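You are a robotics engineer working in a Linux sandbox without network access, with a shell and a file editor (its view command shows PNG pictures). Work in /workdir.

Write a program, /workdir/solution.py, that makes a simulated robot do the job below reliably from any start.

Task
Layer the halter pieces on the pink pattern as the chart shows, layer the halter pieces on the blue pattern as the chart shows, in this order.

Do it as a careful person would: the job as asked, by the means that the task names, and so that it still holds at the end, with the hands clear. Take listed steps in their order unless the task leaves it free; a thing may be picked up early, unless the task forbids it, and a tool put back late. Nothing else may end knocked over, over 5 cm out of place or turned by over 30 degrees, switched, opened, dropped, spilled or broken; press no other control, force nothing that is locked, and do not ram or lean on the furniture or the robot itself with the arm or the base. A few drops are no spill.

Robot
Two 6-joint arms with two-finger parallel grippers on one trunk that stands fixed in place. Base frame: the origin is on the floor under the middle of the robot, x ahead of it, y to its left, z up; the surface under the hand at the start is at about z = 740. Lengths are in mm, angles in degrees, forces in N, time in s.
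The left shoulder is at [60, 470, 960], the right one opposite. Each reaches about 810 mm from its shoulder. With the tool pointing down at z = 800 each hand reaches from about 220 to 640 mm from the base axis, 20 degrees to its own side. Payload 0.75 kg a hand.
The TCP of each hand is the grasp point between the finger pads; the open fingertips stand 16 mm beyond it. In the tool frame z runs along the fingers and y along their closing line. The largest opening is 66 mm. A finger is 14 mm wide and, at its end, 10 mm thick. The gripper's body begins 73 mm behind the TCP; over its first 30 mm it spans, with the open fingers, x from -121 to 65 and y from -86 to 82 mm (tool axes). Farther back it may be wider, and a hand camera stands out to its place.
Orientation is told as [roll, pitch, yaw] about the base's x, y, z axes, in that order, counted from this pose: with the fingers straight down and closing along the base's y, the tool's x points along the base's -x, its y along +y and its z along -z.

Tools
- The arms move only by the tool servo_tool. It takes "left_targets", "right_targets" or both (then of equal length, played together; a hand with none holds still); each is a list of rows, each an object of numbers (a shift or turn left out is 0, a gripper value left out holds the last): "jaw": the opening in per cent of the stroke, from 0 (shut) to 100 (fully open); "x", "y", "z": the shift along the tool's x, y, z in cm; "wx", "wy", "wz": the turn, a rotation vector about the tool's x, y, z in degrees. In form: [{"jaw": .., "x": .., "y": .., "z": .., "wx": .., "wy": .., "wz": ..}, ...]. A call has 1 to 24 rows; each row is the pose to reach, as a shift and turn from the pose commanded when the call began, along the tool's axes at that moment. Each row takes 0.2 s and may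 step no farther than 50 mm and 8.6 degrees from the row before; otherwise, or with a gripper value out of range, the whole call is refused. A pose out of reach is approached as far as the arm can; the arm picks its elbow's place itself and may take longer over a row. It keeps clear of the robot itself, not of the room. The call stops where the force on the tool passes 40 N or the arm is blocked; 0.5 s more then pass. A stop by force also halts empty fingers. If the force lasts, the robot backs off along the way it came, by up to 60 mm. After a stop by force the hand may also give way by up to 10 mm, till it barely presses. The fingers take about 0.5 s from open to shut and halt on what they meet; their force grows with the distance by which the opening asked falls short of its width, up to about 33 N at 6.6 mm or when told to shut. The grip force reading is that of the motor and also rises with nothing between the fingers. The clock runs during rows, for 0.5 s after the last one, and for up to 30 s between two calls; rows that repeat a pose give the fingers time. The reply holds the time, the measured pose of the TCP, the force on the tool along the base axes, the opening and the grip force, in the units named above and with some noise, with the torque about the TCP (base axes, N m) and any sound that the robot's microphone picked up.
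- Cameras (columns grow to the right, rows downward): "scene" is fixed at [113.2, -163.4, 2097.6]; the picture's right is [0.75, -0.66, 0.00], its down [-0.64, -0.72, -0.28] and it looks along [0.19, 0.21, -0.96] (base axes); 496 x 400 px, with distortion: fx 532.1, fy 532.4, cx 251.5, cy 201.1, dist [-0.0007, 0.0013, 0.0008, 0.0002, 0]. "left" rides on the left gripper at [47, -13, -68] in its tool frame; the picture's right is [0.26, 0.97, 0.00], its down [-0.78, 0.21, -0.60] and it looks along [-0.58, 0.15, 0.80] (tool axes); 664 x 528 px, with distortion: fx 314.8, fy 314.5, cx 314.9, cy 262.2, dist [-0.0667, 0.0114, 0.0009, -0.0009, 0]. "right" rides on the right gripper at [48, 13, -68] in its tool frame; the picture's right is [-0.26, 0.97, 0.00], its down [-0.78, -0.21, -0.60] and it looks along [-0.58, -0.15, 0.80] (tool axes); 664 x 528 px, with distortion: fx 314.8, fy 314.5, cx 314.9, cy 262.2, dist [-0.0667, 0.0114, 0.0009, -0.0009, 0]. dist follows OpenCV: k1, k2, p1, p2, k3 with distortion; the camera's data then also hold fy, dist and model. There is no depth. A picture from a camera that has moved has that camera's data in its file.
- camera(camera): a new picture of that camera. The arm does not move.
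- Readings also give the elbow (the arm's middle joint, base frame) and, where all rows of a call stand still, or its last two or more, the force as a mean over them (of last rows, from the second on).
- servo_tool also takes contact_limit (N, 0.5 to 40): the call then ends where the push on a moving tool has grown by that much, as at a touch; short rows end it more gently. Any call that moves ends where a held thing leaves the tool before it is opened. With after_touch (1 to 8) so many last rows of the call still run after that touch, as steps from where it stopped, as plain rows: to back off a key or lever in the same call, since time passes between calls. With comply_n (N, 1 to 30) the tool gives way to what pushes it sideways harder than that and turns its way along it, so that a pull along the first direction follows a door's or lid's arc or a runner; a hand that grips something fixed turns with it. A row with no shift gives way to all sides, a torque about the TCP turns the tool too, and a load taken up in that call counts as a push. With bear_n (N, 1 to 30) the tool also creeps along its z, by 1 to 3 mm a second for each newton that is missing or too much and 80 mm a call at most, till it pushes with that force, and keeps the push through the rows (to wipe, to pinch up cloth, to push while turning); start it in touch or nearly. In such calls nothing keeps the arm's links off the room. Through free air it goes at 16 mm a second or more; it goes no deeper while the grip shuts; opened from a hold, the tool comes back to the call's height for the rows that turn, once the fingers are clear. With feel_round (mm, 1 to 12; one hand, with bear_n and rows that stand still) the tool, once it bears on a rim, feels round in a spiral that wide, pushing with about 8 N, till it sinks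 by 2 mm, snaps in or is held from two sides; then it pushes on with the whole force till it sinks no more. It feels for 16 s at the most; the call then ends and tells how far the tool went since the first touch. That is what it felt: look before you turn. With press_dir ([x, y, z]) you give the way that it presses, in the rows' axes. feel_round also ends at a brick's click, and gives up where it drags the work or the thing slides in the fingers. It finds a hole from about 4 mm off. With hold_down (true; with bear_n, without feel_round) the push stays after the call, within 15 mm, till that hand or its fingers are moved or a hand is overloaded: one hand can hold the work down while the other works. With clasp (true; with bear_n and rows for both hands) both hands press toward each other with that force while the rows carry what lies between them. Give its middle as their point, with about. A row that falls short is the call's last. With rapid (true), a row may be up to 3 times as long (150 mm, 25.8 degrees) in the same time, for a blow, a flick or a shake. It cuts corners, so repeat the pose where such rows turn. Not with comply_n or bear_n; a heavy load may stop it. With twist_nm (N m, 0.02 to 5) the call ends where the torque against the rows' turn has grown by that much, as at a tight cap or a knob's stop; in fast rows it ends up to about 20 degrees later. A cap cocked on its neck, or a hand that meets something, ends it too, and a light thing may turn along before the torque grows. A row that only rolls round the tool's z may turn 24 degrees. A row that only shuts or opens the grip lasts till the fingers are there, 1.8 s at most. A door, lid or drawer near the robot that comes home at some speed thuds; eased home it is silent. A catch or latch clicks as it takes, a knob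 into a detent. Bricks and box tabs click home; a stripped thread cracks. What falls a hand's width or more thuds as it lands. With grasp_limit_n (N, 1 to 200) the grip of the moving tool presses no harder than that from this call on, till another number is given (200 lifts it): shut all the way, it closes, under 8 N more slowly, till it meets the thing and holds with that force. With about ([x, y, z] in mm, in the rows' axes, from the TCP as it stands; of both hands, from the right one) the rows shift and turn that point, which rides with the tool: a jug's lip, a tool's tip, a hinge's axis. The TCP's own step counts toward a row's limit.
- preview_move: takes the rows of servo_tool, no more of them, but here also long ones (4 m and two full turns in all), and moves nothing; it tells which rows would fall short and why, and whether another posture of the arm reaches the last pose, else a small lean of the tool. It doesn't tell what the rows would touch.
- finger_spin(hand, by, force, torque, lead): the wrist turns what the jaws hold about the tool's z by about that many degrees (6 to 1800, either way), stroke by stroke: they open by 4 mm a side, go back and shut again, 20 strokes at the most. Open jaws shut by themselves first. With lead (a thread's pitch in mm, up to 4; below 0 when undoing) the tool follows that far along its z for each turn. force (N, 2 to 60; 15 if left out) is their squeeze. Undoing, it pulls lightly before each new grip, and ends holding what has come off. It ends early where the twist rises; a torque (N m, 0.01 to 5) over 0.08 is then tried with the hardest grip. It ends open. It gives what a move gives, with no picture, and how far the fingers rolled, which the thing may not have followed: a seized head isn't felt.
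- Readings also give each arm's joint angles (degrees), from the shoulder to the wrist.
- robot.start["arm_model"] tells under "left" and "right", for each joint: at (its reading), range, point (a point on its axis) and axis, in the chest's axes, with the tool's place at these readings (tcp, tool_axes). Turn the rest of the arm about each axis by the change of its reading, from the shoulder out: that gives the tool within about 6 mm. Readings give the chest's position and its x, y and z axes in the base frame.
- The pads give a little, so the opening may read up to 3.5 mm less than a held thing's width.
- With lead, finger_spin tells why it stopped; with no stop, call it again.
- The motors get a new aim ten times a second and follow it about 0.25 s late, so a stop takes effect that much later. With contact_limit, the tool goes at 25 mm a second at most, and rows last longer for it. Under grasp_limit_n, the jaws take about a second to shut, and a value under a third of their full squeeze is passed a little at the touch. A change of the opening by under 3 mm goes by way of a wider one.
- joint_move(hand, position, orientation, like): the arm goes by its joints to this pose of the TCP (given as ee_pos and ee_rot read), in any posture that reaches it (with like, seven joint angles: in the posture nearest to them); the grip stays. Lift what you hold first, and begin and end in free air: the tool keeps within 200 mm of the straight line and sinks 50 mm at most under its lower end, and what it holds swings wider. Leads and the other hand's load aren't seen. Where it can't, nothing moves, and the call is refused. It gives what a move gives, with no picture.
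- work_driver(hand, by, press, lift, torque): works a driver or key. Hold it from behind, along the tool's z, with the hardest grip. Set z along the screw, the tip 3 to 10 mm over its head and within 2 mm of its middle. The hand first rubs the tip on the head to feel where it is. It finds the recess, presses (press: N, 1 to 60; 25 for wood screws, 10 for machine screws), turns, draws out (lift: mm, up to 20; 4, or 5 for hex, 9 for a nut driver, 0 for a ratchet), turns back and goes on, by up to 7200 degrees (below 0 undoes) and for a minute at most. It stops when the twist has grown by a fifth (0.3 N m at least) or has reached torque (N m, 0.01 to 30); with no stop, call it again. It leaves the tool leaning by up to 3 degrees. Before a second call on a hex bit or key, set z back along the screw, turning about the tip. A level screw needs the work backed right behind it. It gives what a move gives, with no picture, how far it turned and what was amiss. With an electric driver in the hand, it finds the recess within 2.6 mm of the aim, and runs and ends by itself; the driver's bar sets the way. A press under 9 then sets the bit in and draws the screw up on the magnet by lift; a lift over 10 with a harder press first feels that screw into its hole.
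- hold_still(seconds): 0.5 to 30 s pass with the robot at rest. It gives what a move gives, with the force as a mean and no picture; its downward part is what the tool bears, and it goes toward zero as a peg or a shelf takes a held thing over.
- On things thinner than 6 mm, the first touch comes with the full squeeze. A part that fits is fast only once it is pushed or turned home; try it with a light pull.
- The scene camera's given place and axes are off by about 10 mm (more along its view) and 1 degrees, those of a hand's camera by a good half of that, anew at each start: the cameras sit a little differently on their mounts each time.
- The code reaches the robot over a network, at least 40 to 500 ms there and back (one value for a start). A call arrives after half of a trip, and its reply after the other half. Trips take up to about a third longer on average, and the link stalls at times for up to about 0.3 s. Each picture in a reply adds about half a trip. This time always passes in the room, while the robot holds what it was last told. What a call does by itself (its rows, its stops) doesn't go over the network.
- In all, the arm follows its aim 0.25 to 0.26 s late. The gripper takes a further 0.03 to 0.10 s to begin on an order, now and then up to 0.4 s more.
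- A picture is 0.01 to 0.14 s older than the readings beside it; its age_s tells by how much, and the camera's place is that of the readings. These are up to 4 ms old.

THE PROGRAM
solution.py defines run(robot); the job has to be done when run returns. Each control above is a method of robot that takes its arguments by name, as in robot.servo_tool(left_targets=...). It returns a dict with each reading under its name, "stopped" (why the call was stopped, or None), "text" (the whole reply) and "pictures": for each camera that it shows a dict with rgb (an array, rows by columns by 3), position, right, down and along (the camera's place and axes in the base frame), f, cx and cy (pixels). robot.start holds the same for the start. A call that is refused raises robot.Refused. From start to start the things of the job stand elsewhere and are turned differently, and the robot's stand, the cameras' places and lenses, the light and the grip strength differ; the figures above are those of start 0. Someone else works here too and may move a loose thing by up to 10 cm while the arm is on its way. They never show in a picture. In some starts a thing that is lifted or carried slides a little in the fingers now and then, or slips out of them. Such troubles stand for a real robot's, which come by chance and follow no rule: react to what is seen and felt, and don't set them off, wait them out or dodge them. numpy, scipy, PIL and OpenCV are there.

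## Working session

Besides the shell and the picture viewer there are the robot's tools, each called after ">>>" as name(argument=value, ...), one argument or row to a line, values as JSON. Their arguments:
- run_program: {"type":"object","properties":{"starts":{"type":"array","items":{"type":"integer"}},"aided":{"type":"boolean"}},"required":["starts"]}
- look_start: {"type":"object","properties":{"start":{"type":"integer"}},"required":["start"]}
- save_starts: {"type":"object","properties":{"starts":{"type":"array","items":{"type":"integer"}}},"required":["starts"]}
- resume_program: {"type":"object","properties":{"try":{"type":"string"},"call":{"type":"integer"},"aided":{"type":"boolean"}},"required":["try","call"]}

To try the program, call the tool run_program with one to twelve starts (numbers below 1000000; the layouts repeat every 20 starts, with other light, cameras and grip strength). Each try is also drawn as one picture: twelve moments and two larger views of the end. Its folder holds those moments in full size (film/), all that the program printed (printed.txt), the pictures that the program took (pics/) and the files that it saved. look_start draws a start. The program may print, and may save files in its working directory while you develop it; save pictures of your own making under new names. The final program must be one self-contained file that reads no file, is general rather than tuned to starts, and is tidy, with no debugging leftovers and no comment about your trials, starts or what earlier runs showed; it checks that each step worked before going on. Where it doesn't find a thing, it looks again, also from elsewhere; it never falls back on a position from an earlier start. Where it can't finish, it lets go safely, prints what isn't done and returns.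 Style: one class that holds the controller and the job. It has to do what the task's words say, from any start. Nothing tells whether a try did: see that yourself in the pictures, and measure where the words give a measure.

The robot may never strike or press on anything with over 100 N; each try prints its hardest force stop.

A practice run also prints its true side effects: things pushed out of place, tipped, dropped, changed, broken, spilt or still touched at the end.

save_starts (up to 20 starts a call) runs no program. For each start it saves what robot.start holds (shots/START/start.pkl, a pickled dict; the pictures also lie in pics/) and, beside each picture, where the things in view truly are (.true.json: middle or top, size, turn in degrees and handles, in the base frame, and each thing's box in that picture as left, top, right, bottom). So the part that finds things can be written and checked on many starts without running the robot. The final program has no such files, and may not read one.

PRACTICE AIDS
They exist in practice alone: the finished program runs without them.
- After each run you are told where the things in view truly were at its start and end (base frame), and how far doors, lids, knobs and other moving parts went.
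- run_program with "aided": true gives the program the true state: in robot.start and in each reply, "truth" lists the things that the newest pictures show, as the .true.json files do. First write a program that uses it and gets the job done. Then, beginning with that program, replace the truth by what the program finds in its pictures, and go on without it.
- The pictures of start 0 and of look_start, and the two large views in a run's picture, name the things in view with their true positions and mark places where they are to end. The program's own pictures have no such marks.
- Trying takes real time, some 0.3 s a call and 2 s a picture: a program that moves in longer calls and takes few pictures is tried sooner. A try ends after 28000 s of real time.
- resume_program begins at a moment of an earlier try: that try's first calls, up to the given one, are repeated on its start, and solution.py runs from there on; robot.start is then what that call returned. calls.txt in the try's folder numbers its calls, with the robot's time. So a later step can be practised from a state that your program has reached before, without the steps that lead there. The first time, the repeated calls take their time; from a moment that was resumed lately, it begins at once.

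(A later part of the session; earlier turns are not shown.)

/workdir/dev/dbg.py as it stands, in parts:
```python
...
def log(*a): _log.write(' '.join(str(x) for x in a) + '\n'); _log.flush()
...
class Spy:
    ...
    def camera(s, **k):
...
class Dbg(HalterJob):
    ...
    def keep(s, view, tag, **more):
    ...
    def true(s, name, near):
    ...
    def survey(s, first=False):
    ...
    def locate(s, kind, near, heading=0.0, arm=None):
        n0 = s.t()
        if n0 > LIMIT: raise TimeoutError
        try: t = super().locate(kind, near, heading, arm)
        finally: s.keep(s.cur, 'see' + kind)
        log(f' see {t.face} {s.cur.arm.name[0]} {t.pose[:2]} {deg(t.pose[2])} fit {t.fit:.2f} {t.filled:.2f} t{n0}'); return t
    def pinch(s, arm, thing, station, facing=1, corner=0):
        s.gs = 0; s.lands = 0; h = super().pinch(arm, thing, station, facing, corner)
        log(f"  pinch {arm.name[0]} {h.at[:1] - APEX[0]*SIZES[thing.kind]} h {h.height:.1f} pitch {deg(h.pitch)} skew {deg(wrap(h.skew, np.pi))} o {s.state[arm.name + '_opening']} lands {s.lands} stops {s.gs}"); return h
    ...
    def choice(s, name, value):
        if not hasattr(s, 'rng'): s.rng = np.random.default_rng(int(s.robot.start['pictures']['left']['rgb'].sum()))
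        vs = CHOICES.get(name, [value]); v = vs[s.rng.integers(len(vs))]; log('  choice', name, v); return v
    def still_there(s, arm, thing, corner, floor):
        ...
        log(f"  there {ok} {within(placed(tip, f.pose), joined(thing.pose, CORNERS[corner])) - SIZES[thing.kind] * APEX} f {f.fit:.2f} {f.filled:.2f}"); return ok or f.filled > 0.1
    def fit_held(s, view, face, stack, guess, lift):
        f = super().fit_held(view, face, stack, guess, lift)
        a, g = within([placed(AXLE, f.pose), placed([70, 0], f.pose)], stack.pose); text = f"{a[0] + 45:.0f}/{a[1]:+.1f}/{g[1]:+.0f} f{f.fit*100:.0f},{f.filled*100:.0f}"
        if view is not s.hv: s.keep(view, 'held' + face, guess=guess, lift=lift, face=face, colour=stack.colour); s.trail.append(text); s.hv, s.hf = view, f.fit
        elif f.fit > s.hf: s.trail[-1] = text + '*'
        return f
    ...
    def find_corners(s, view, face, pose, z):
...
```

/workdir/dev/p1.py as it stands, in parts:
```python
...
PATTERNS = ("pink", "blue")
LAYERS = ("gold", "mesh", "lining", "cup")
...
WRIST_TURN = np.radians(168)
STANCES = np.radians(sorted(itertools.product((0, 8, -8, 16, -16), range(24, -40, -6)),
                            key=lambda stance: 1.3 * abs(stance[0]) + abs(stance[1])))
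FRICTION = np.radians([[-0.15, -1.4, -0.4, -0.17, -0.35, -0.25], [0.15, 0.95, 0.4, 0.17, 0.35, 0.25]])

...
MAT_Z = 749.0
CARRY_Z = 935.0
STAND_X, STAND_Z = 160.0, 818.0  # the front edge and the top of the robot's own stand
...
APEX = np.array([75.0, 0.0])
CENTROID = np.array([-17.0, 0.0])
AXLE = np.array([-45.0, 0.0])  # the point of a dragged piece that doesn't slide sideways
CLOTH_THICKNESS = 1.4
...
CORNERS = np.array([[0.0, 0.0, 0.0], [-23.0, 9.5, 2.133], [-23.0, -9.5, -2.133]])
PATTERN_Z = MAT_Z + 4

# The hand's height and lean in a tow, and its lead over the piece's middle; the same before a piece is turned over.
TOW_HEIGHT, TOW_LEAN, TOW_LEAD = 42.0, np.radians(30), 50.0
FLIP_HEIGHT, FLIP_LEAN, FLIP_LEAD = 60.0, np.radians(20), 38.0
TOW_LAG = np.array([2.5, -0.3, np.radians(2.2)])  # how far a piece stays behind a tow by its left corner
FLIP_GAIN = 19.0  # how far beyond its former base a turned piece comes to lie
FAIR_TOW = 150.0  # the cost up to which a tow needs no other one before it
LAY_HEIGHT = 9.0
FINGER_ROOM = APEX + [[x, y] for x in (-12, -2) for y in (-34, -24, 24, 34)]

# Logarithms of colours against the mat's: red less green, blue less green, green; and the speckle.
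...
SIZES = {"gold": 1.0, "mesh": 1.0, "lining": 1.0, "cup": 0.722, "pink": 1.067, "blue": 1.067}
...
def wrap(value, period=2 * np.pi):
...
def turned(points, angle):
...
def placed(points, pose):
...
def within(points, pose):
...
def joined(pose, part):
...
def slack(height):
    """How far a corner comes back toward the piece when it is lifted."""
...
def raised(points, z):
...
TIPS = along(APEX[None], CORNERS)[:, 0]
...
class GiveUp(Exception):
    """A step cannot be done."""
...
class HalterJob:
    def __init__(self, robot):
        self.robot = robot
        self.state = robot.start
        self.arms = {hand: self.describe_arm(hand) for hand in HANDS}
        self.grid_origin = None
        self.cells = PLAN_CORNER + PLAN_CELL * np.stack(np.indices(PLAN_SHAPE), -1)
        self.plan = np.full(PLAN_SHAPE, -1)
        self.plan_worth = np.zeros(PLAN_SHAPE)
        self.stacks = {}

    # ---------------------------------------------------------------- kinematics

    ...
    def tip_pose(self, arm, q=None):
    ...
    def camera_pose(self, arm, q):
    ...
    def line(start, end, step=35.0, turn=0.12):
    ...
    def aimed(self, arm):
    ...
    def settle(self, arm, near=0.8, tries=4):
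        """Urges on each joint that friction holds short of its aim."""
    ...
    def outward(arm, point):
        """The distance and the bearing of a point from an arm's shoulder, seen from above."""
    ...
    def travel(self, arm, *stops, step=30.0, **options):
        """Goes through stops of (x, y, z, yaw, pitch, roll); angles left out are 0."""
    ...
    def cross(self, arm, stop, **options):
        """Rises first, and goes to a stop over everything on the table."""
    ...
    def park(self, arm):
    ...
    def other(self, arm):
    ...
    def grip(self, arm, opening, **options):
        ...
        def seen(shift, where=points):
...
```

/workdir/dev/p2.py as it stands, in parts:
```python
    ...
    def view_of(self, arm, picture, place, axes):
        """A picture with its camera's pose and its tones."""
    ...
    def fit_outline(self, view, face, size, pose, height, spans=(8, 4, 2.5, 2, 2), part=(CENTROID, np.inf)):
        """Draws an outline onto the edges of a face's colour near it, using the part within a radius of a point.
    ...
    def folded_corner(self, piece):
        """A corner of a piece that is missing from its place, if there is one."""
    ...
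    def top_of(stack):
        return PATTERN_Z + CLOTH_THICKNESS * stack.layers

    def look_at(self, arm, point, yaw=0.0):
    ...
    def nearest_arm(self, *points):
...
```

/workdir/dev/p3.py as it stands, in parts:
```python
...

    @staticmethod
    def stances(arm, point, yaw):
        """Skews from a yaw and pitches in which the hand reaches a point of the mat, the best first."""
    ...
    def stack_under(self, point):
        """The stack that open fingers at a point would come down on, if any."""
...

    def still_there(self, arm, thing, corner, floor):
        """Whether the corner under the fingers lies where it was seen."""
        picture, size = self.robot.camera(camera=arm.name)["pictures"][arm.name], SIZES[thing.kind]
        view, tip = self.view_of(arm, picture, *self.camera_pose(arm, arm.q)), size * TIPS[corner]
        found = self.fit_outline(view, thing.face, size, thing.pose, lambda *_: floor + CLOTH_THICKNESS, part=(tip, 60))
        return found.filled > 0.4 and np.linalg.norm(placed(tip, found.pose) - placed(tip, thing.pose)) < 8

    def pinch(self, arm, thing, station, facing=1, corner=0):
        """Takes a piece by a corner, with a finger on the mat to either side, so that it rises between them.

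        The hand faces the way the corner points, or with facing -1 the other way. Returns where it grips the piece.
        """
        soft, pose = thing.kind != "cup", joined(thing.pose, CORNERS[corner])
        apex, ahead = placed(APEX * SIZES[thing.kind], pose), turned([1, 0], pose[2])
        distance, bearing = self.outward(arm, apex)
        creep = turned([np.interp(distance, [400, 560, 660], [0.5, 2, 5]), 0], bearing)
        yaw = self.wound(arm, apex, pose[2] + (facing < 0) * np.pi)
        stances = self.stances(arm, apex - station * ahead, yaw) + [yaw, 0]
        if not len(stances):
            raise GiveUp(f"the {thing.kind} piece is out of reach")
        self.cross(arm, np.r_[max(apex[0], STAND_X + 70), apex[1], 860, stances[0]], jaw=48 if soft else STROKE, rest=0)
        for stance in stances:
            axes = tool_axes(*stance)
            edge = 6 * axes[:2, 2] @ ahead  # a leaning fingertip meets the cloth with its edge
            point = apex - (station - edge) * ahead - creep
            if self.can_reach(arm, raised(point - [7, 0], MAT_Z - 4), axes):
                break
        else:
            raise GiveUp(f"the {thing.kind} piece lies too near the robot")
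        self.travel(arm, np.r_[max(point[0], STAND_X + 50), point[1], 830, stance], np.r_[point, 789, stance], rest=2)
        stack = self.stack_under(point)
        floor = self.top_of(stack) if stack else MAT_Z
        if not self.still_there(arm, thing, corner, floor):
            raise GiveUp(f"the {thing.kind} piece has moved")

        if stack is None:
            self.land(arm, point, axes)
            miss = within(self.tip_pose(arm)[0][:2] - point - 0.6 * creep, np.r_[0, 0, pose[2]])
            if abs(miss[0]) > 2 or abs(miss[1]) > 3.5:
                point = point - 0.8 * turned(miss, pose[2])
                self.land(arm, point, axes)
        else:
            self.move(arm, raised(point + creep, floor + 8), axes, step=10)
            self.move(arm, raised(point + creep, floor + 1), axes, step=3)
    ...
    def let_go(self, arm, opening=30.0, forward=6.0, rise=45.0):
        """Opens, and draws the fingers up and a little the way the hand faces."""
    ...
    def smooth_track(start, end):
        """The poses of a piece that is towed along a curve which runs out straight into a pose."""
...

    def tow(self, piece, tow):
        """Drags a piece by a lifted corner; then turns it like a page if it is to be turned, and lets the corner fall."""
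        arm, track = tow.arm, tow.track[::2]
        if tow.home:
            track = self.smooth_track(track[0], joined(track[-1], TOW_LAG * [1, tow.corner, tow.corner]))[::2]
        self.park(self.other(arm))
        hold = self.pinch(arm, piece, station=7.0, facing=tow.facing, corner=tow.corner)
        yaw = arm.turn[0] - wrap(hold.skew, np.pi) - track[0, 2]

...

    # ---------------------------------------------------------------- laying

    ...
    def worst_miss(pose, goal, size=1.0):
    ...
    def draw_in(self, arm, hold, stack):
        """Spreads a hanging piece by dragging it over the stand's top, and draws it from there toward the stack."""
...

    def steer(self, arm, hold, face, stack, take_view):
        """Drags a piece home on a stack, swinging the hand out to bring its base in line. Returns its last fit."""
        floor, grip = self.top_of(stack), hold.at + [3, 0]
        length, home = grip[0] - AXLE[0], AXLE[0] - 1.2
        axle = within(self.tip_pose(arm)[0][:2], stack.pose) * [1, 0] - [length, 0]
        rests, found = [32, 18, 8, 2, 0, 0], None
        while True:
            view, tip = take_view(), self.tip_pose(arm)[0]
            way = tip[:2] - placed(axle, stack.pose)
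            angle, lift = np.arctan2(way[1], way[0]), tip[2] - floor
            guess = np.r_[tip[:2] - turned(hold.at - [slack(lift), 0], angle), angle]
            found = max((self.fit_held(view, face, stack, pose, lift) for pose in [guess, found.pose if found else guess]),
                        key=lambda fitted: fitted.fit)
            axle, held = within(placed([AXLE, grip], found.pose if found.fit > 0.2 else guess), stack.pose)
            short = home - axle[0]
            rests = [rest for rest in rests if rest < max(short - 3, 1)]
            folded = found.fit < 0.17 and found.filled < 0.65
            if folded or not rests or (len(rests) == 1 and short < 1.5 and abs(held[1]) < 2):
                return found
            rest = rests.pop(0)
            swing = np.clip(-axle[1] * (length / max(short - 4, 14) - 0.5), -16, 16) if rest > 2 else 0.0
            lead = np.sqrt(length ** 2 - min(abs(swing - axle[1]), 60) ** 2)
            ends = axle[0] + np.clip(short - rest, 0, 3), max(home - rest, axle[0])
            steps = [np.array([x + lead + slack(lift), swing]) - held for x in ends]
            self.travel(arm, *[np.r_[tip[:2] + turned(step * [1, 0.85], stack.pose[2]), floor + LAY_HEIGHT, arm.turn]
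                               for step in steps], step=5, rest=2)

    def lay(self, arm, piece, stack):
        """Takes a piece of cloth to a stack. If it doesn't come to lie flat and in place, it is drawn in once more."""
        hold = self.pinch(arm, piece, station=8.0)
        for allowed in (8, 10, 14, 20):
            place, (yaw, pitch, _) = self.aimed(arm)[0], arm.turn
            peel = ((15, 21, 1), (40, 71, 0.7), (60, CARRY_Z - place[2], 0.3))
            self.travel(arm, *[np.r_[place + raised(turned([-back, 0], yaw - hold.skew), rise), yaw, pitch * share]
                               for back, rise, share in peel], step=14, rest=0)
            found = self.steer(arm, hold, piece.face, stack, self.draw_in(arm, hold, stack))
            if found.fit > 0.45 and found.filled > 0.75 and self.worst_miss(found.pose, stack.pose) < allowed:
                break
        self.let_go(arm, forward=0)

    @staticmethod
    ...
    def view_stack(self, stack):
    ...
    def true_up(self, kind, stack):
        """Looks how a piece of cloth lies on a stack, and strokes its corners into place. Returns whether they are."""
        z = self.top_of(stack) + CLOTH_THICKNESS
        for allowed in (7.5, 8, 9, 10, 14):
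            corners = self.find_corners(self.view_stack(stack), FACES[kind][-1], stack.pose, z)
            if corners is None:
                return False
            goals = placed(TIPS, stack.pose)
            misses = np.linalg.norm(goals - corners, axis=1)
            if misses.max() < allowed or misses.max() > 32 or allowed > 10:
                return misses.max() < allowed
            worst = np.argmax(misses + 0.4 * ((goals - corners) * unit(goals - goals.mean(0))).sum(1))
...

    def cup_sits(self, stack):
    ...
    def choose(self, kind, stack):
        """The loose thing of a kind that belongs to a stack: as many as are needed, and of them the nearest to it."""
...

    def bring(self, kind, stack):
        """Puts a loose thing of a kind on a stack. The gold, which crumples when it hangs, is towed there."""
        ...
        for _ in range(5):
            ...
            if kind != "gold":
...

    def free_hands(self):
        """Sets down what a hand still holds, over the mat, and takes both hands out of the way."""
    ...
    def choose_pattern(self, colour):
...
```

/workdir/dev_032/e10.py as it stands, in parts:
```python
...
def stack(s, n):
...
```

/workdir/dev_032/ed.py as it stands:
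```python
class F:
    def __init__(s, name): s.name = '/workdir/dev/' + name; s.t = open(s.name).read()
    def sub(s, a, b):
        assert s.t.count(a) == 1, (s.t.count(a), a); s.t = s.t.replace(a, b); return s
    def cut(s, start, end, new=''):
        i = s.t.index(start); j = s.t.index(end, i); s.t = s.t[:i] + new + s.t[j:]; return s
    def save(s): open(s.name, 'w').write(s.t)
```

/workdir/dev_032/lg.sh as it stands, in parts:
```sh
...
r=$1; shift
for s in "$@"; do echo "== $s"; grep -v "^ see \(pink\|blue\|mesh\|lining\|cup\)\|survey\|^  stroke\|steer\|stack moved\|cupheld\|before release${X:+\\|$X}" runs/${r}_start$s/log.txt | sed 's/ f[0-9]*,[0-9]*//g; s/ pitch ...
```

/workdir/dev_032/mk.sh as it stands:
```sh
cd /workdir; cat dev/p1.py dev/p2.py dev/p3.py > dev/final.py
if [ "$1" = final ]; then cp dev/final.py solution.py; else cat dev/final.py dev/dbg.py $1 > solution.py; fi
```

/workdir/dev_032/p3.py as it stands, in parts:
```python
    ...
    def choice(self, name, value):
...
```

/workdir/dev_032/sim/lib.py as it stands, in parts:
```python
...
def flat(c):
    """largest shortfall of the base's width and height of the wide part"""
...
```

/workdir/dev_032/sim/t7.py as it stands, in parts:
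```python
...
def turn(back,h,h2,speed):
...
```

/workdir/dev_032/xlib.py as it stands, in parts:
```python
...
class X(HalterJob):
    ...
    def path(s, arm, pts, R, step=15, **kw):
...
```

```bash
cd /workdir; for s in 20 21 22 24 27 32 35; do echo == $s; grep -E "steer|LIES|stroke" runs/033_start$s/log.txt | sed 's/f whole.*true/true/' | cut -c1-210; done
```

```text
== 20
LIES pink plain [[-4, -2], [-2, -2], [-3, 0]] true [-3. -2.] top 758 pic 10
  steer -47/-1.5/+4 f61,99 | -33/-0.2/+2 f66,99 | -19/+1.2/-3 f75,99 | -10/+1.4/-8 f74,100* | -3/+1.7/-1 f78,99* | -1/+2.1/+0 f78,100*
LIES pink mesh [[-2, -1], [0, 3], [-2, 1]] true [-2.  0.] top 757/762 pic 20
  steer -52/-1.1/+7 f56,100 | -31/-0.1/-2 f64,95 | -18/-0.2/-3 f81,100 | -10/+0.0/+2 f76,100 | -2/+0.9/-1 f66,100 | -2/+0.5/-2 f59,100* | -2/+0.1/-3 f60,94*
LIES pink lining [[1, 2], [-1, 3], [-1, 0]] true [-1.  1.] top 757/760/763 pic 31
LIES blue plain None true [111. 156.] top 755 pic 44
LIES blue plain [[0, -1], [3, -1], [3, 2]] true [2. 0.] top 758 pic 48
  steer -50/-5.1/+3 f36,96 | -30/-3.9/+18 f55,79 | -21/-2.3/+15 f55,79* | -10/-0.9/+18 f52,75 | -3/-1.8/-1 f55,82 | -1/-1.8/-1 f64,71
  steer -54/-7.0/-5 f47,97 | -29/-3.2/+20 f46,74 | -21/-2.3/+10 f48,72 | -9/-0.7/+21 f55,74 | -2/-1.4/+15 f69,85* | 2/-3.0/+2 f62,82* | 2/-3.2/+2 f62,81*
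LIES blue mesh [[1, -12], [1, -6], [5, -8]] true [ 2. -6.] top 757/768 pic 66
  stroke [ 50.5 -11.3] [-1.5 12.3]
LIES blue mesh [[2, 4], [-3, -3], [7, -5]] true [ 1. -1.] top 757/760 pic 67
  stroke [-43.4 -55. ] [-7.4  5. ]
LIES blue mesh [[-6, -4], [-8, -7], [-3, -8]] true [-6. -6.] top 757/759 pic 68
  stroke [-56.8  44.6] [8.3 6.8]
LIES blue mesh [[-1, -6], [2, 1], [-5, 1]] true [-2. -1.] top 757/759 pic 69
  steer -47/-1.3/-15 f48,100 | -27/+0.8/+4 f57,85 | -20/+0.3/-1 f54,89 | -9/+1.7/+10 f74,94 | -4/+1.2/-1 f69,96 | 2/+0.9/-0 f71,94
LIES blue lining [[4, -5], [7, -1], [4, -4]] true [ 4. -3.] top 757/758/762 pic 79
== 21
LIES pink plain [[-2, 7], [-4, -1], [2, 2]] true [-2.  2.] top 758 pic 10
  steer -42/-4.2/+1 f67,95 | -32/-2.7/+9 f61,83 | -19/-1.9/+4 f84,98 | -11/-1.6/+14 f84,97* | 0/+0.2/+2 f77,99 | 1/+0.1/+1 f83,99*
LIES pink mesh [[6, -1], [2, 3], [2, 1]] true [1. 3.] top 758/763 pic 20
  steer -41/+6.7/+7 f54,66 | -31/+4.1/-17 f58,76 | -18/+2.9/-21 f59,90 | -12/+2.0/-16 f72,98* | -5/+2.6/-2 f75,98 | 1/+2.8/+2 f70,98
LIES pink lining [[1, 3], [4, 8], [-1, 7]] true [1. 5.] top 757/760/762 pic 30
  stroke [-49.3 -44.8] [ 0.8 -6.6]
LIES pink lining [[1, 2], [2, 4], [-2, 4]] true [0. 3.] top 757/760/761 pic 31
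LIES blue plain [[2, 2], [6, 4], [4, 7]] true [4. 3.] top 761 pic 43
  stroke [-44.7 -44.2] [-4.1 -7. ]
LIES blue plain [[0, -4], [2, -3], [0, -1]] true [ 1. -2.] top 758 pic 44
  steer -44/-2.0/-5 f67,99 | -33/-0.9/+5 f51,90 | -18/-1.8/+6 f60,95 | -11/-1.3/+13 f67,98 | -4/-0.6/+2 f71,98 | -2/-0.2/-0 f67,98*
LIES blue mesh [[0, -4], [1, -2], [0, -4]] true [ 0. -2.] top 757/762 pic 54
  steer -47/+7.5/-2 f50,94 | -32/+5.6/-7 f67,98 | -21/+3.0/-18 f59,85 | -9/+0.8/-13 f74,99 | -2/+1.4/+2 f79,99 | -2/+1.8/+1 f83,99*
LIES blue lining [[0, -4], [1, -2], [-1, -3]] true [ 0. -2.] top 757/761/763 pic 64
== 22
LIES pink plain [[1, -6], [5, -1], [-1, 1]] true [ 1. -2.] top 759 pic 10
  steer -45/+3.4/+8 f59,100 | -30/+3.5/-9 f62,100 | -21/+2.9/-18 f69,100 | -11/+1.7/-15 f70,100* | -2/+1.9/-0 f71,100* | -1/+2.4/+2 f71,100
LIES pink mesh [[-3, 1], [-1, 3], [-3, 1]] true [-3.  1.] top 757/763 pic 20
  steer -53/+1.7/+10 f49,99 | -29/-0.3/-9 f54,98 | -17/+0.6/+0 f71,98 | -10/+2.5/-3 f80,100* | -5/+2.8/+2 f84,100 | -1/+2.9/+0 f67,100
LIES pink lining [[0, 1], [-1, 3], [-2, 0]] true [-1.  1.] top 757/760/763 pic 30
LIES blue plain [[1, -14], [9, -3], [-1, 1]] true [ 3. -5.] top 758 pic 45
  stroke [ 49.9 -11.3] [-0.8 13.8]
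LIES blue plain [[-3, -1], [2, 2], [0, 6]] true [-1.  2.] top 758 pic 46
  steer -49/+6.9/-1 f47,91 | -31/+7.5/-14 f55,98 | -21/+6.0/-10 f64,91 | -9/+4.5/-16 f74,98 | -2/+4.3/-1 f76,98 | -1/+4.7/-0 f78,98*
LIES blue mesh [[1, -4], [2, 3], [-1, -1]] true [ 1. -1.] top 758/761 pic 56
LIES blue lining [[-186, -74], [-71, -84], [-75, -53]] true [183.  -3.] top 758/761/754 pic 60
  steer -47/+1.7/-7 f60,98 | -32/+1.0/+3 f49,81 | -20/-0.2/-3 f54,77 | -8/+0.0/+9 f63,90 | -4/-0.4/+1 f63,81 | -3/+0.8/+3 f73,94* | -2/+0.3/+2 f73,83*
LIES blue lining [[0, -9], [7, -4], [1, -6]] true [ 3. -7.] top 757/759/762 pic 71
  stroke [-43.8  46.1] [-6.5  4.2]
LIES blue lining [[-1, -5], [-2, -4], [0, -5]] true [ 1. -6.] top 757/759/761 pic 72
== 24
LIES pink plain [[-5, -1], [-5, -6], [-1, -3]] true [-4. -4.] top 758 pic 10
  stroke [-53.6  45.2] [5.1 6.2]
LIES pink plain [[-2, -3], [2, -2], [-1, 0]] true [ 0. -2.] top 758 pic 11
  steer -47/-2.4/+5 f54,79 | -33/-1.4/+1 f64,91 | -18/-0.6/+2 f66,93 | -10/-0.5/+4 f83,98* | -3/-0.1/+0 f79,98 | -1/+0.1/-0 f78,98
LIES pink mesh [[1, 3], [2, 4], [0, 3]] true [0. 3.] top 757/760 pic 21
  steer -56/-6.4/+8 f41,70 | -27/-3.3/+6 f45,80 | -20/+0.9/+12 f59,77* | -8/-1.3/-5 f72,91 | -2/-3.1/-4 f82,92* | -1/-2.7/-4 f82,93* | -1/-2.7/-3 f79,91
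LIES pink lining [[-1, 6], [0, 3], [0, 1]] true [1. 3.] top 756/758/763 pic 32
LIES blue plain [[-4, 0], [-1, 0], [-2, 2]] true [-2.  0.] top 758 pic 44
  steer -50/+6.3/-3 f77,96 | -36/+4.7/-8 f61,94 | -19/+3.1/-10 f71,95 | -8/+1.8/-17 f75,98* | -2/+1.0/-2 f79,98* | -1/+0.7/-2 f76,100
LIES blue mesh [[0, -3], [0, 0], [0, -3]] true [ 0. -2.] top 757/762 pic 54
  steer -54/+7.3/-2 f54,100 | -30/+4.1/-9 f51,100 | -26/+2.8/-14 f46,69* | -4/-1.5/-15 f55,78 | 6/-1.8/+2 f69,99
LIES blue lining [[3, -2], [3, -5], [5, -5]] true [ 4. -4.] top 757/766/768 pic 63
== 27
LIES pink plain [[-1, -2], [2, -1], [1, 1]] true [ 0. -1.] top 760 pic 10
  steer -48/+0.2/+8 f64,97 | -30/+0.5/-7 f67,97 | -19/+1.2/-7 f68,98 | -10/+1.8/-10 f74,98 | -3/+2.5/+2 f75,100 | 0/+2.6/+0 f77,99
LIES pink mesh [[-2, 0], [1, 4], [-3, 3]] true [-2.  2.] top 758/761 pic 20
  steer -49/-2.0/+6 f54,99 | -34/+0.3/+1 f46,81 | -15/+0.9/-8 f73,100 | -10/+1.7/-6 f74,100* | -4/+2.1/+2 f76,100 | -0/+1.5/-2 f78,100 | -0/+1.7/-2 f77,100
LIES pink lining [[3, -2], [0, 3], [-3, 1]] true [-2.  1.] top 757/760/763 pic 31
LIES blue plain [[-4, 0], [-1, -2], [1, 1]] true [-1. -1.] top 759 pic 43
  steer -44/+3.0/-5 f59,100 | -31/+2.6/-6 f54,97 | -20/+2.6/-7 f70,97 | -8/+2.0/-16 f69,97* | -1/-1.2/-4 f66,100* | -1/-1.2/-1 f69,99
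LIES blue mesh [[1, -3], [0, 0], [0, -2]] true [ 0. -1.] top 758/761 pic 53
  steer -54/+2.4/+6 f22,76 | -17/+6.1/-12 f45,85 | -9/+3.4/-16 f54,100 | -2/+7.3/+4 f52,100 | -2/+8.5/+6 f63,90* | 2/+6.2/-5 f61,92*
  steer -51/+2.5/+4 f24,73 | -51/+3.9/+5 f21,68* | -2/-0.9/-6 f27,56 | -3/-0.0/+2 f51,57* | -2/+0.4/+2 f50,55*
  steer -50/-0.5/-2 f23,52 | -49/+0.2/-3 f25,57* | -0/-4.4/-3 f61,27 | -0/-5.3/-3 f54,24* | -0/-5.7/-4 f67,26*
  steer -52/+0.9/-2 f17,66 | -50/+6.6/+4 f22,66* | -1/-2.5/-3 f48,49 | -1/-3.2/-3 f48,48* | -1/-2.8/-3 f47,49*
LIES blue lining [[5, -12], [22, -2], [5, -2]] true [11. -7.] top 757/760/780 pic 81
  stroke [-29.9  47.4] [-19.9   1.7]
LIES blue lining [[-7, 3], [-1, -3], [-1, -5]] true [-2. -2.] top 757/761/773 pic 82
== 32
LIES pink plain [[0, 2], [-1, -5], [5, -3]] true [ 1. -2.] top 758 pic 10
  steer -36/-4.4/+2 f65,98 | -21/-1.9/+9 f65,96 | -10/-0.8/+8 f73,98 | -3/-0.5/+2 f74,98 | -2/-0.4/-1 f73,99*
LIES pink mesh [[-2, 2], [-2, 4], [-3, 2]] true [-3.  2.] top 756/762 pic 19
  steer -36/-9.0/-10 f57,93 | -24/-5.8/+16 f68,100 | -10/-4.2/+14 f69,98 | -3/-2.3/-1 f74,100 | 0/-2.2/+3 f78,99 | 2/-1.7/+3 f72,100
LIES pink lining [[1, 3], [-2, 2], [4, -2]] true [1. 0.] top 756/760/762 pic 29
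LIES blue plain None true [145. 192.] top 772 pic 42
LIES blue plain None true [152. 192.] top 757 pic 47
LIES blue plain [[5, -6], [7, -3], [4, 1]] true [ 5. -3.] top 760 pic 51
  stroke [-42.4  48.1] [-7.   2.7]
LIES blue plain [[-1, -4], [-1, -6], [3, -3]] true [ 0. -4.] top 759 pic 52
  steer -49/+0.9/-3 f56,100 | -30/+1.1/+2 f59,94 | -20/+1.5/-1 f69,93 | -9/+0.2/-12 f71,97 | -4/-0.1/-0 f76,99 | -2/+0.1/+1 f78,99
LIES blue mesh [[0, -3], [0, -2], [0, -4]] true [ 0. -3.] top 757/762 pic 62
  steer -54/+5.0/-5 f55,98 | -27/+4.5/-1 f53,94 | -21/+2.9/-17 f60,94 | -8/+0.9/-13 f69,98 | -2/+1.0/-0 f79,98 | -1/+1.2/-3 f79,98* | -0/+1.0/-3 f74,99*
LIES blue lining [[2, -6], [4, -2], [0, -5]] true [ 1. -4.] top 756/760/763 pic 73
== 35
LIES pink plain [[0, -2], [4, 2], [1, 4]] true [2. 1.] top 758 pic 10
  steer -47/-2.3/+5 f53,85 | -34/-4.6/+3 f57,93 | -19/-3.7/+12 f71,92 | -9/-3.8/+17 f70,92 | -3/-5.1/+4 f72,94 | 1/-5.7/+1 f87,100
  steer -49/-3.2/+6 f48,80 | -35/-4.0/+5 f49,91 | -17/-3.7/+7 f56,79 | -10/-4.0/+15 f53,84* | -4/-6.4/+5 f57,83 | 1/-7.8/-3 f58,85 | 3/-9.4/-2 f59,78*
  steer -46/+0.7/+9 f45,81 | -33/+0.3/+1 f50,85 | -17/-0.8/-9 f56,89 | -11/-1.6/+5 f58,85* | -2/-2.2/+1 f62,85 | -1/-2.5/+1 f62,86*
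LIES pink mesh [[-9, -2], [-9, -7], [-7, -6]] true [-8. -5.] top 763/765 pic 35
  stroke [39.6 -2.5] [9.4 1.6]
LIES pink mesh [[-5, 1], [-6, -7], [-3, -6]] true [-5. -4.] top 763/765 pic 36
  stroke [-54.7  44.8] [6.3 6.6]
LIES pink mesh [[0, -3], [2, -1], [-3, 2]] true [-1. -1.] top 764/767 pic 37
  steer -55/-1.6/+9 f52,100 | -30/-1.6/-4 f49,89 | -24/-0.9/+10 f57,73* | -7/+2.5/-2 f67,85 | -2/+1.7/-4 f67,93* | 0/+1.0/-3 f68,93 | 1/+1.4/-0 f59,81
LIES pink lining [[-4, 1], [1, 3], [-4, 5]] true [-3.  2.] top 762/764/766 pic 48
LIES blue plain None true [127. 191.] top 769 pic 61
LIES blue plain [[-60, 38], [5, -6], [10, -6]] true [-2.  1.] top 768 pic 65
LIES blue plain [[-62, 38], [5, -6], [11, -6]] true [-2.  1.] top 768 pic 70
LIES blue plain [[-62, 38], [5, -6], [11, -6]] true [-2.  1.] top 768 pic 75
```

```bash
cd /workdir; cp -r dev dev_033; cat > tmp/edit1.py <<'EOF'
import sys; sys.path.insert(0, '/workdir/dev')
from ed import F
f = F('p1.py')
f.sub('''STANCES = np.radians(sorted(itertools.product((0, 8, -8, 16, -16), range(24, -40, -6)),
                            key=lambda stance: 1.3 * abs(stance[0]) + abs(stance[1])))
''', '''STANCES = np.radians(sorted(itertools.product((0, 8, -8, 16, -16), range(24, -40, -6)),
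                            key=lambda stance: 1.3 * abs(stance[0]) + abs(stance[1])))
''')
f.sub('''# The hand's height and lean in a tow, and its lead over the piece's middle; the same before a piece is turned over.
TOW_HEIGHT, TOW_LEAN, TOW_LEAD = 42.0, np.radians(30), 50.0
FLIP_HEIGHT, FLIP_LEAN, FLIP_LEAD = 60.0, np.radians(20), 38.0
TOW_LAG = np.array([2.5, -0.3, np.radians(2.2)])  # how far a piece stays behind a tow by its left corner
''', '''# The hand's height in a tow and its lead over the piece's middle; the same before a piece is turned over.
TOW_HEIGHT, TOW_LEAD = 42.0, 50.0
FLIP_HEIGHT, FLIP_LEAD = 60.0, 38.0
LEAN = np.radians(30)
TOW_LAG, BEND_LAG = 2.5, 0.045  # how far a piece stays behind a tow, and behind its bend
''')
f.save()

f = F('p3.py')
f.cut('    def still_there(', '    def pinch(', '''    def look_down(self, arm, thing, corner, floor):
        """How far the corner under the fingers lies from where it was seen."""
        picture, size = self.robot.camera(camera=arm.name)["pictures"][arm.name], SIZES[thing.kind]
        view, tip = self.view_of(arm, picture, *self.camera_pose(arm, arm.q)), size * TIPS[corner]
        found = self.fit_outline(view, thing.face, size, thing.pose, lambda *_: floor + CLOTH_THICKNESS,
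                                 (14, 7, 3, 2, 2), (tip, 60))
        shift = placed(tip, found.pose) - placed(tip, thing.pose)
        if found.filled < 0.4 or np.linalg.norm(shift) > (20 if found.fit > 0.6 else 8):
            raise GiveUp(f"the {thing.kind} piece has moved")
        return shift * (found.fit > 0.6 and np.linalg.norm(shift) > 3.5)

''')
f.sub('def pinch(self, arm, thing, station, facing=1, corner=0):', 'def pinch(self, arm, thing, station, facing=1, corner=0, pitch=0.0):')
f.sub('''        if not len(stances):
            raise GiveUp(f"the {thing.kind} piece is out of reach")
''', '''        if not len(stances):
            raise GiveUp(f"the {thing.kind} piece is out of reach")
        stances = stances[np.argsort(np.abs(stances - [yaw, pitch]) @ [1.3, 1], kind="stable")]
''')
f.sub('''        if not self.still_there(arm, thing, corner, floor):
            raise GiveUp(f"the {thing.kind} piece has moved")

''', '''        shift = self.look_down(arm, thing, corner, floor)
        point, apex, pose = point + shift, apex + shift, pose + np.r_[shift, 0]

''')
f.cut('    def tow(self, piece, tow):', '    # ---------------------------------------------------------------- laying', '''    def take_corner(self, piece, tow, pitch=0.0):
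        """Takes hold for a tow. Returns the hand's pitch, and a function that gives its stops over poses of the piece."""
        self.park(self.other(tow.arm))
        hold = self.pinch(tow.arm, piece, 7.0, tow.facing, tow.corner, pitch)
        yaw = tow.arm.turn[0] - wrap(hold.skew, np.pi) - tow.track[0, 2]
        return hold.pitch, lambda pose, back, height, lean: np.r_[placed(hold.at - [back, 0], pose), MAT_Z + height,
                                                                  yaw + pose[2], lean]

    def turn_over(self, piece, tow):
        """Drags a piece by a lifted corner, turns it like a page, and sweeps the corner out flat."""
        arm, track, lean = tow.arm, tow.track[::2], -tow.facing * LEAN
        roomy = placed(APEX, track[0])[0] > STAND_X + 150
        pitch, over = self.take_corner(piece, tow, -lean * roomy * self.choice("pitch", 1))
        pitches = pitch * np.clip(1 - np.arange(len(track)) / 4, 0, 1)
        self.travel(arm, *[over(pose, slack(FLIP_HEIGHT), FLIP_HEIGHT, pitch) for pose, pitch in zip(track, pitches)],
                    step=11, rest=2)
        lean *= self.choice("lean", 1)
        arc = ((113, 68, lean / 4), (173, 62, 0.75 * lean), (203, 45, lean), (228, 28, lean))
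        self.travel(arm, *[over(track[-1], *stop) for stop in arc], step=10)
        if not self.choice("sweep", 1):
            return self.let_go(arm, opening=50, forward=-30 * tow.facing, rise=42)
        arm.load = None
        self.grip(arm, 18)
        sweep = ((253, 20, lean), (288, 16, lean), (300, 50, lean))
        self.travel(arm, *[over(track[-1], *stop) for stop in sweep], step=10, rest=0)

    def unroll(self, piece, corner):
        """Sweeps a corner that lies folded over back into its place, with the fingertips just clear of the piece."""
        pose = joined(piece.pose, CORNERS[corner])
        arm = self.nearest_arm(placed(APEX, pose), placed(AXLE, pose))
        bearing = self.outward(arm, pose)[1]
        yaw = bearing + wrap(pose[2] - bearing, np.pi)
        low = self.top_of(self.stack_under(pose[:2])) + self.choice("low", 9)
        stops = [np.r_[placed([x, 0], pose), low + rise, yaw] for x, rise in ((-55, 40), (-55, 0), (70, 0), (80, 40))]
        stops = np.maximum(stops, [STAND_X + 45, -np.inf, 0, -np.inf])
        self.park(self.other(arm))
        self.cross(arm, stops[0] + [0, 0, 60, 0], jaw=22, rest=0)
        self.travel(arm, *stops[:2], step=15, rest=2)
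        self.travel(arm, *stops[2:], step=10, rest=0)

    def tow(self, piece, tow):
        """Drags a piece by a lifted corner, and lets the corner fall."""
        arm, track, lean, lift = tow.arm, tow.track[::2], -tow.facing * LEAN, 3 * tow.home
        pitch, over = self.take_corner(piece, tow)
        if tow.home:
            lag = [TOW_LAG, 0, np.clip(BEND_LAG * (track[-1, 2] - track[0, 2]), -0.04, 0.04)]
            track = self.smooth_track(track[0], joined(track[-1], lag))[::2]

        # Pulling makes a ridge behind the lifted corner. Peeling the piece back, before and after, rolls it out.
        peel = ((25, 25, pitch), (60, 45, lean / 3), (90, 50, lean / 1.5), (50, 50, lean / 1.2))
        self.travel(arm, *[over(track[0], *stop) for stop in peel], step=11, rest=0)
        self.travel(arm, *[over(pose, slack(TOW_HEIGHT), TOW_HEIGHT + lift, lean) for pose in track], step=11, rest=2)
        peel = ((45, 60), (145, 56), (45, 55), (slack(TOW_HEIGHT) + 3, TOW_HEIGHT))
        self.travel(arm, *[over(track[-1], back, height + lift, lean) for back, height in peel], step=10, rest=2)
        self.settle(arm)
        self.let_go(arm, opening=16, forward=0)

''')
f.sub('''        floor = self.top_of(stack) if stack else MAT_Z
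''', '''        floor = self.top_of(stack)
''')
f.save()
f = F('p2.py')
f.sub('''        return PATTERN_Z + CLOTH_THICKNESS * stack.layers
''', '''        return PATTERN_Z + CLOTH_THICKNESS * stack.layers if stack else MAT_Z
''')
f.save()
EOF
python tmp/edit1.py; grep -n "TOW_LAG" -r dev_033/p3.py; grep -h "tow home" runs/033_start*/log.txt
```

```text
228:            track = self.smooth_track(track[0], joined(track[-1], TOW_LAG * [1, tow.corner, tow.corner]))[::2]
  tow home l corner -1 facing 1 bend -46.3 cost 48 to [364.8 295. ] 0.0
  tow home l corner -1 facing 1 bend -3.1 cost 28 to [364.9 -51. ] -0.1
  tow home l corner -1 facing 1 bend 0.8 cost 44 to [364.9 -51. ] -0.1
  tow home l corner -1 facing 1 bend -45.0 cost 41 to [308.8 140.9] 0.1
  tow home r corner -1 facing -1 bend -5.1 cost 130 to [ 309.6 -205.8] -0.0
  tow home l corner -1 facing 1 bend -46.5 cost 43 to [311.1 291.2] 0.1
  tow home l corner -1 facing 1 bend 2.0 cost 16 to [311.2 -54.9] -0.0
  tow home l corner -1 facing 1 bend -48.3 cost 85 to [310.1 140.4] 0.2
  tow home r corner -1 facing 1 bend -13.9 cost 58 to [ 310.7 -206.3] -0.1
  tow home l corner -1 facing 1 bend -50.0 cost 52 to [311.7 140.3] 0.0
  tow home r corner -1 facing 1 bend -9.7 cost 29 to [ 311.8 -205.7] -0.0
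  tow home l corner -1 facing 1 bend -47.6 cost 41 to [308.8 142.7] 0.1
  tow home r corner -1 facing -1 bend -9.9 cost 133 to [ 309.3 -203.7] -0.1
  tow home r corner -1 facing 1 bend -59.4 cost 56 to [ 309.3 -203.7] -0.1
  tow home l corner -1 facing 1 bend -49.0 cost 41 to [311. 288.] 0.0
  tow home l corner -1 facing 1 bend -6.7 cost 140 to [311.2 -57.9] -0.0
  tow home l corner -1 facing 1 bend -49.3 cost 41 to [305.8 238.2] 0.0
  tow home l corner -1 facing 1 bend 16.7 cost 78 to [ 305.9 -107.8] -0.1
  tow home l corner -1 facing 1 bend 18.5 cost 80 to [ 305.9 -107.8] -0.1
  tow home l corner -1 facing 1 bend -58.7 cost 96 to [358.4 243.4] -0.0
  tow home l corner -1 facing 1 bend 15.6 cost 96 to [ 358.5 -102.5] -0.0
  tow home l corner -1 facing 1 bend 15.0 cost 91 to [ 358.5 -102.5] -0.0
  tow home l corner -1 facing 1 bend -71.3 cost 191 to [257.7 191.9] -0.0
  tow home r corner -1 facing 1 bend 26.4 cost 115 to [ 258.2 -154.3] -0.1
  tow home r corner -1 facing 1 bend 24.5 cost 124 to [ 258.2 -154.3] -0.1
  tow home r corner -1 facing 1 bend 23.9 cost 129 to [ 258.2 -154.3] -0.1
  tow home r corner -1 facing 1 bend 24.7 cost 114 to [ 258.2 -154.3] -0.1
```

```bash
cd /workdir; cat > tmp/edit2.py <<'EOF'
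import sys; sys.path.insert(0, '/workdir/dev')
from ed import F
f = F('p3.py')
f.cut('    def steer(self', '    @staticmethod\n    def cup_place', '''    def steer(self, arm, hold, face, stack, take_view):
        """Drags a piece home on a stack, swinging the hand out to bring its base in line. Returns its last fit."""
        floor, grip, goal = self.top_of(stack), hold.at + [3, 0], stack.pose - [0, PARALLAX * arm.side, 0]
        length, home = grip[0] - AXLE[0], AXLE[0] - 1.2
        axle = within(self.tip_pose(arm)[0][:2], goal) * [1, 0] - [length, 0]
        rests, earlier = [32, 18, 8, 2, 0, 0], []
        while True:
            view, tip = take_view(), self.tip_pose(arm)[0]
            way = tip[:2] - placed(axle, goal)
            angle, lift = np.arctan2(way[1], way[0]), tip[2] - floor
            guess = np.r_[tip[:2] - turned(hold.at - [slack(lift), 0], angle), angle]
            guesses = [guess] + [pose + tip * [1, 1, 0] for pose in earlier]
            found = max((self.fit_held(view, face, stack, pose, lift) for pose in guesses), key=lambda fitted: fitted.fit)
            earlier = [found.pose - tip * [1, 1, 0]]
            axle, held = within(placed([AXLE, grip], found.pose if found.fit > 0.3 else guess), goal)
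            short = home - axle[0]
            rests = [rest for rest in rests if rest < max(short - 3, 1)]
            folded = found.fit < 0.17 and found.filled < 0.65
            if folded or not rests or (len(rests) == 1 and short < 1.5 and abs(held[1]) < 2):
                return found
            rest = rests.pop(0)
            swing = np.clip(-axle[1] * (length / max(short - 4, 14) - 0.5), -16, 16) if rest > 2 else 0.0
            lead = np.sqrt(length ** 2 - min(abs(swing - axle[1]), 60) ** 2)
            ends = axle[0] + np.clip(short - rest, 0, 3), max(home - rest, axle[0])
            steps = [np.array([x + lead + slack(lift), swing]) - held for x in ends]
            self.travel(arm, *[np.r_[tip[:2] + turned(step * [1, 0.85], goal[2]), floor + LAY_HEIGHT, arm.turn]
                               for step in steps], step=5, rest=2)

    def lay(self, arm, piece, stack):
        """Takes a piece of cloth to a stack. If it doesn't come to lie flat and in place, it is drawn in once more."""
        hold = self.pinch(arm, piece, station=8.0)
        for allowed in (15, 18, 22):
            place, (yaw, pitch, _) = self.aimed(arm)[0], arm.turn
            peel = ((15, 21, 1), (40, 71, 0.7), (60, CARRY_Z - place[2], 0.3))
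            self.travel(arm, *[np.r_[place + raised(turned([-back, 0], yaw - hold.skew), rise), yaw, pitch * share]
                               for back, rise, share in peel], step=14, rest=0)
            found = self.steer(arm, hold, piece.face, stack, self.draw_in(arm, hold, stack))
            if found.fit > 0.4 and found.filled > 0.6 and self.worst_miss(found.pose, stack.pose) < allowed:
                break
        self.let_go(arm, forward=0)

''')
f.sub('''        for allowed in (7.5, 8, 9, 10, 14):''', '''        for allowed in (8.5, 9.5, 11, 14):''')
f.sub('''or allowed > 10:''', '''or allowed > 11:''')
f.cut('    def bring(self', '    def free_hands', '''    def advance(self, piece, stack):
        """Takes a piece one step on its way to a stack. Returns the pose in which it should lie then."""
        corner = self.folded_corner(piece) if piece.kind != "cup" and piece.fit < 0.65 else None
        self.sweeps = 0 if corner is None or self.sweeps == 2 else self.sweeps + 1
        if self.sweeps:
            self.unroll(piece, corner)
            return piece.pose
        if piece.kind == "gold":  # it crumples when it hangs, so it is never carried
            tow = self.next_tow(piece, stack)
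            (self.turn_over if tow.flip else self.tow)(piece, tow)
            return tow.result
        arm = self.nearest_arm(placed(APEX * SIZES[piece.kind], piece.pose), placed(APEX, stack.pose))
        self.park(self.other(arm))
        (self.set_cup if piece.kind == "cup" else self.lay)(arm, piece, stack)
        return stack.pose

    def add_layer(self, stack):
        kind, heading = LAYERS[stack.layers], stack.pose[2]
        near, trouble = self.choose(kind, stack).middle, f"the {kind} piece did not come to lie flat and in place"
        for _ in range(10):
            try:
                pose = self.advance(self.locate(kind, near, heading), stack)
                near, heading = placed(CENTROID, pose), pose[2]
                if np.linalg.norm(pose[:2] - stack.pose[:2]) < 40 and (
                        self.cup_sits(stack) if kind == "cup" else self.true_up(kind, stack)):
                    stack.layers += 1
                    return
            except GiveUp as reason:
                self.free_hands()
                self.survey()
                near, trouble = self.choose(kind, stack).middle, reason
        raise GiveUp(trouble)

''')
f.save()
f = F('p1.py')
f.sub('''        self.stacks = {}
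''', '''        self.stacks = {}
        self.sweeps = 0
''')
f.sub('''LAY_HEIGHT = 9.0
''', '''LAY_HEIGHT = 9.0
PARALLAX = 1.8  # how much nearer a piece looks to the watching camera than it lies
''')
f.save()
f = F('dbg.py')
f.sub("fit {t.fit:.2f} {t.filled:.2f} t{n0}')", "fit {t.fit:.2f} fold {s.folded_corner(t) if kind in LAYERS[:3] else None} top {(s.true(kind, t.middle) or dict(top_z=0))['top_z']:.0f} t{n0} pic {s.n}')")
f.sub("def pinch(s, arm, thing, station, facing=1, corner=0):", "def pinch(s, arm, thing, *a, **k):")
f.sub("super().pinch(arm, thing, station, facing, corner)", "super().pinch(arm, thing, *a, **k)")
f.cut("    def still_there(", "    def fit_held(", '''    def look_down(s, arm, thing, corner, floor):
        try: return super().look_down(arm, thing, corner, floor)
        finally:
            f = s.last; tip = SIZES[thing.kind] * TIPS[corner]; s.keep(s.lastview, 'there'); d = within(placed(tip, f.pose), joined(thing.pose, CORNERS[corner])) - SIZES[thing.kind] * APEX
            if np.linalg.norm(d) > 3 or f.fit < 0.8: log(f"  there {d} f {f.fit:.2f} {f.filled:.2f}")
    def unroll(s, piece, corner): log('  UNROLL', corner); super().unroll(piece, corner)
''')
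f.sub("log('  choice', name, v); return v", "len(vs) > 1 and log('  choice', name, v); return v")
f.save()
EOF
python tmp/edit2.py; cat > dev/e34.py <<'EOF'


class Ex(Dbg):
    force = False
    def discard(s, kind, near, to):
        piece = s.locate(kind, near); arm = s.nearest_arm(placed(APEX, piece.pose), to); s.park(s.other(arm))
        s.pinch(arm, piece, 8.0); p = s.aimed(arm)[0]
        s.travel(arm, np.r_[p[0] - 60, p[1], 920], np.r_[to[0] - 60, to[1], 920], np.r_[to[0] + 40, to[1], 790], step=35, rest=0); s.let_go(arm)
    def true_up(s, kind, stack):
        s.kind, s.st = kind, stack; s.find_corners(s.view_stack(stack), 'plain', stack.pose, PATTERN_Z + 1.4); return True
    def next_tow(s, piece, stack):
        t = super().next_tow(piece, stack)
        if t.home and s.force and t.facing > 0:
            y = t.track[:, 2] + np.pi; b = [s.outward(t.arm, p)[1] for p in t.track]
            if np.abs(wrap(y - b)).max() < 2.8: t.facing = -1; log('  forced facing -1')
        return t
    def run(s):
        s.survey(first=True)
        for colour in PATTERNS: s.stacks[colour] = SimpleNamespace(colour=colour, pose=s.locate(colour, s.choose_pattern(colour).middle).pose, layers=0)
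        pink, blue = s.stacks.values()
        CHOICES.update(lean=[0.0], sweep=[0], low=[7, 11])
        piece = s.locate('gold', s.choose('gold', pink).middle)
        for _ in range(4):
            pose = s.advance(piece, pink); piece = s.locate('gold', placed(CENTROID, pose), pose[2])
            if piece.face == 'plain' and (piece.fit > 0.65 or s.sweeps == 2): break
        s.sweeps = 0
        s.discard('lining', (pink.pose + blue.pose)[:2] / 2 - [17, 0], blue.pose[:2] - [17, 165])
        CHOICES.update(lean=[1], sweep=[1], pitch=[0, 1]); s.force = True
        s.add_layer(blue)
LIMIT = 430
def run(robot):
    try: Ex(Spy(robot)).run()
    except TimeoutError: pass
    except Exception: log(traceback.format_exc()[-700:])
EOF
sh dev/mk.sh; OMP_NUM_THREADS=1 timeout 500 python tmp/t.py 1 2>&1 | tail -30; cat tmp/t.py | head -40
```

```text
  pinch r [-6.1] h 0.0 pitch 0.0 skew 0.0 o 1.5 lands 1 stops 0
TROUBLE solution.GiveUp: the right hand cannot reach [ 277. -232.  794.]
survey 777 [52, 56] [array([0., 0.]), array([0., 0.])] gold1 mesh1 lini1 cup1 pink0 blue1
 see plain r [393.5 -52.4] 9.8 fit 0.98 fold None top 750 t777 pic 69
  tow home r corner -1 facing 1 bend -9.8 cost 23 to [ 311.4 -202.4] -0.0
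  pinch r [-6.1] h 0.0 pitch 0.0 skew 0.0 o 1.5 lands 1 stops 0
TROUBLE solution.GiveUp: the right hand cannot reach [ 277. -232.  794.]
survey 838 [57, 62] [array([0., 0.]), array([0., 0.])] gold1 mesh1 lini1 cup1 pink0 blue1
 see plain r [393.4 -52.3] 9.6 fit 0.98 fold None top 750 t838 pic 73
  tow home r corner -1 facing -1 bend -9.6 cost 130 to [ 311.4 -202.4] -0.0
  pinch r [-6.2] h 0.0 pitch 0.0 skew 0.0 o 1.5 lands 1 stops 0
LIES blue plain [[-5, -3], [-1, -4], [-1, 0]] f whole 0.64 rim 0.93 true [-2. -3.] top 750 pic 76
RESULT blue gold True 880
 see mesh r [ 311.8 -375.8] 0.0 fit 0.98 fold None top 750 t880 pic 77
  pinch r [-8.5] h 0.0 pitch 0.0 skew 0.0 o 1.5 lands 1 stops 0
  steer -52/+4.2/+2 f74,100 | -34/+3.2/-3 f76,98* | -20/+3.7/-2 f78,99 | -10/+2.4/-10 f78,100* | -3/+2.1/+1 f78,100 | -3/+2.6/+2 f89,100*
LIES blue mesh [[-3, -2], [-1, -2], [-1, 0]] f whole 0.82 rim 0.94 true [ 0. -2.] top 750/750 pic 86
RESULT blue mesh True 940
 see lining r [ 487.7 -202.8] 0.0 fit 0.99 fold None top 750 t940 pic 87
  pinch r [-10.1] h -0.0 pitch 0.0 skew 0.0 o 1.5 lands 1 stops 0
  steer -52/+4.2/+1 f71,94 | -33/+3.2/-3 f72,87 | -20/+2.7/-2 f73,94* | -10/+3.4/-3 f67,98* | -3/+2.9/+2 f72,98 | -3/+3.3/+3 f73,100* | -3/+4.0/+3 f89,98*
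LIES blue lining [[-2, -4], [-1, -1], [-1, 0]] f whole 0.85 rim 0.79 true [ 1. -2.] top 750/750/750 pic 97
RESULT blue lining True 1001
 see cup r [ 487.8 -375.8] 0.0 fit 0.97 fold None top 750 t1001 pic 98
  cupheld [-0.4 -0.1] 0.2 f 0.99 1.00
  pinch r [-11.4] h -0.0 pitch 0.0 skew 0.0 o 1.5 lands 1 stops 0
  cupheld [-5.2  1.9] 0.4 f 0.74 0.99
RESULT blue cup True [ 0.1 -1. ] -0.1 f 0.63 true [-4.  0.] top 750/750/750/750 t1044

1046.4000000000547 481 176 172.26355504989624
import sys, os, time; sys.path[:0]=['/workdir','/workdir/dev']
d = f'/workdir/tmp/w{sys.argv[1]}'; os.system(f'rm -rf {d}; mkdir -p {d}'); os.chdir(d)
import solution as m, fake, numpy as np
r=fake.Fake(int(sys.argv[1]),m)
m.HalterJob.find_fingertips=lambda *a:1
t0=time.time(); m.run(r); print(open('log.txt').read()); print(r.t, r.calls, r.pics, time.time()-t0)
```

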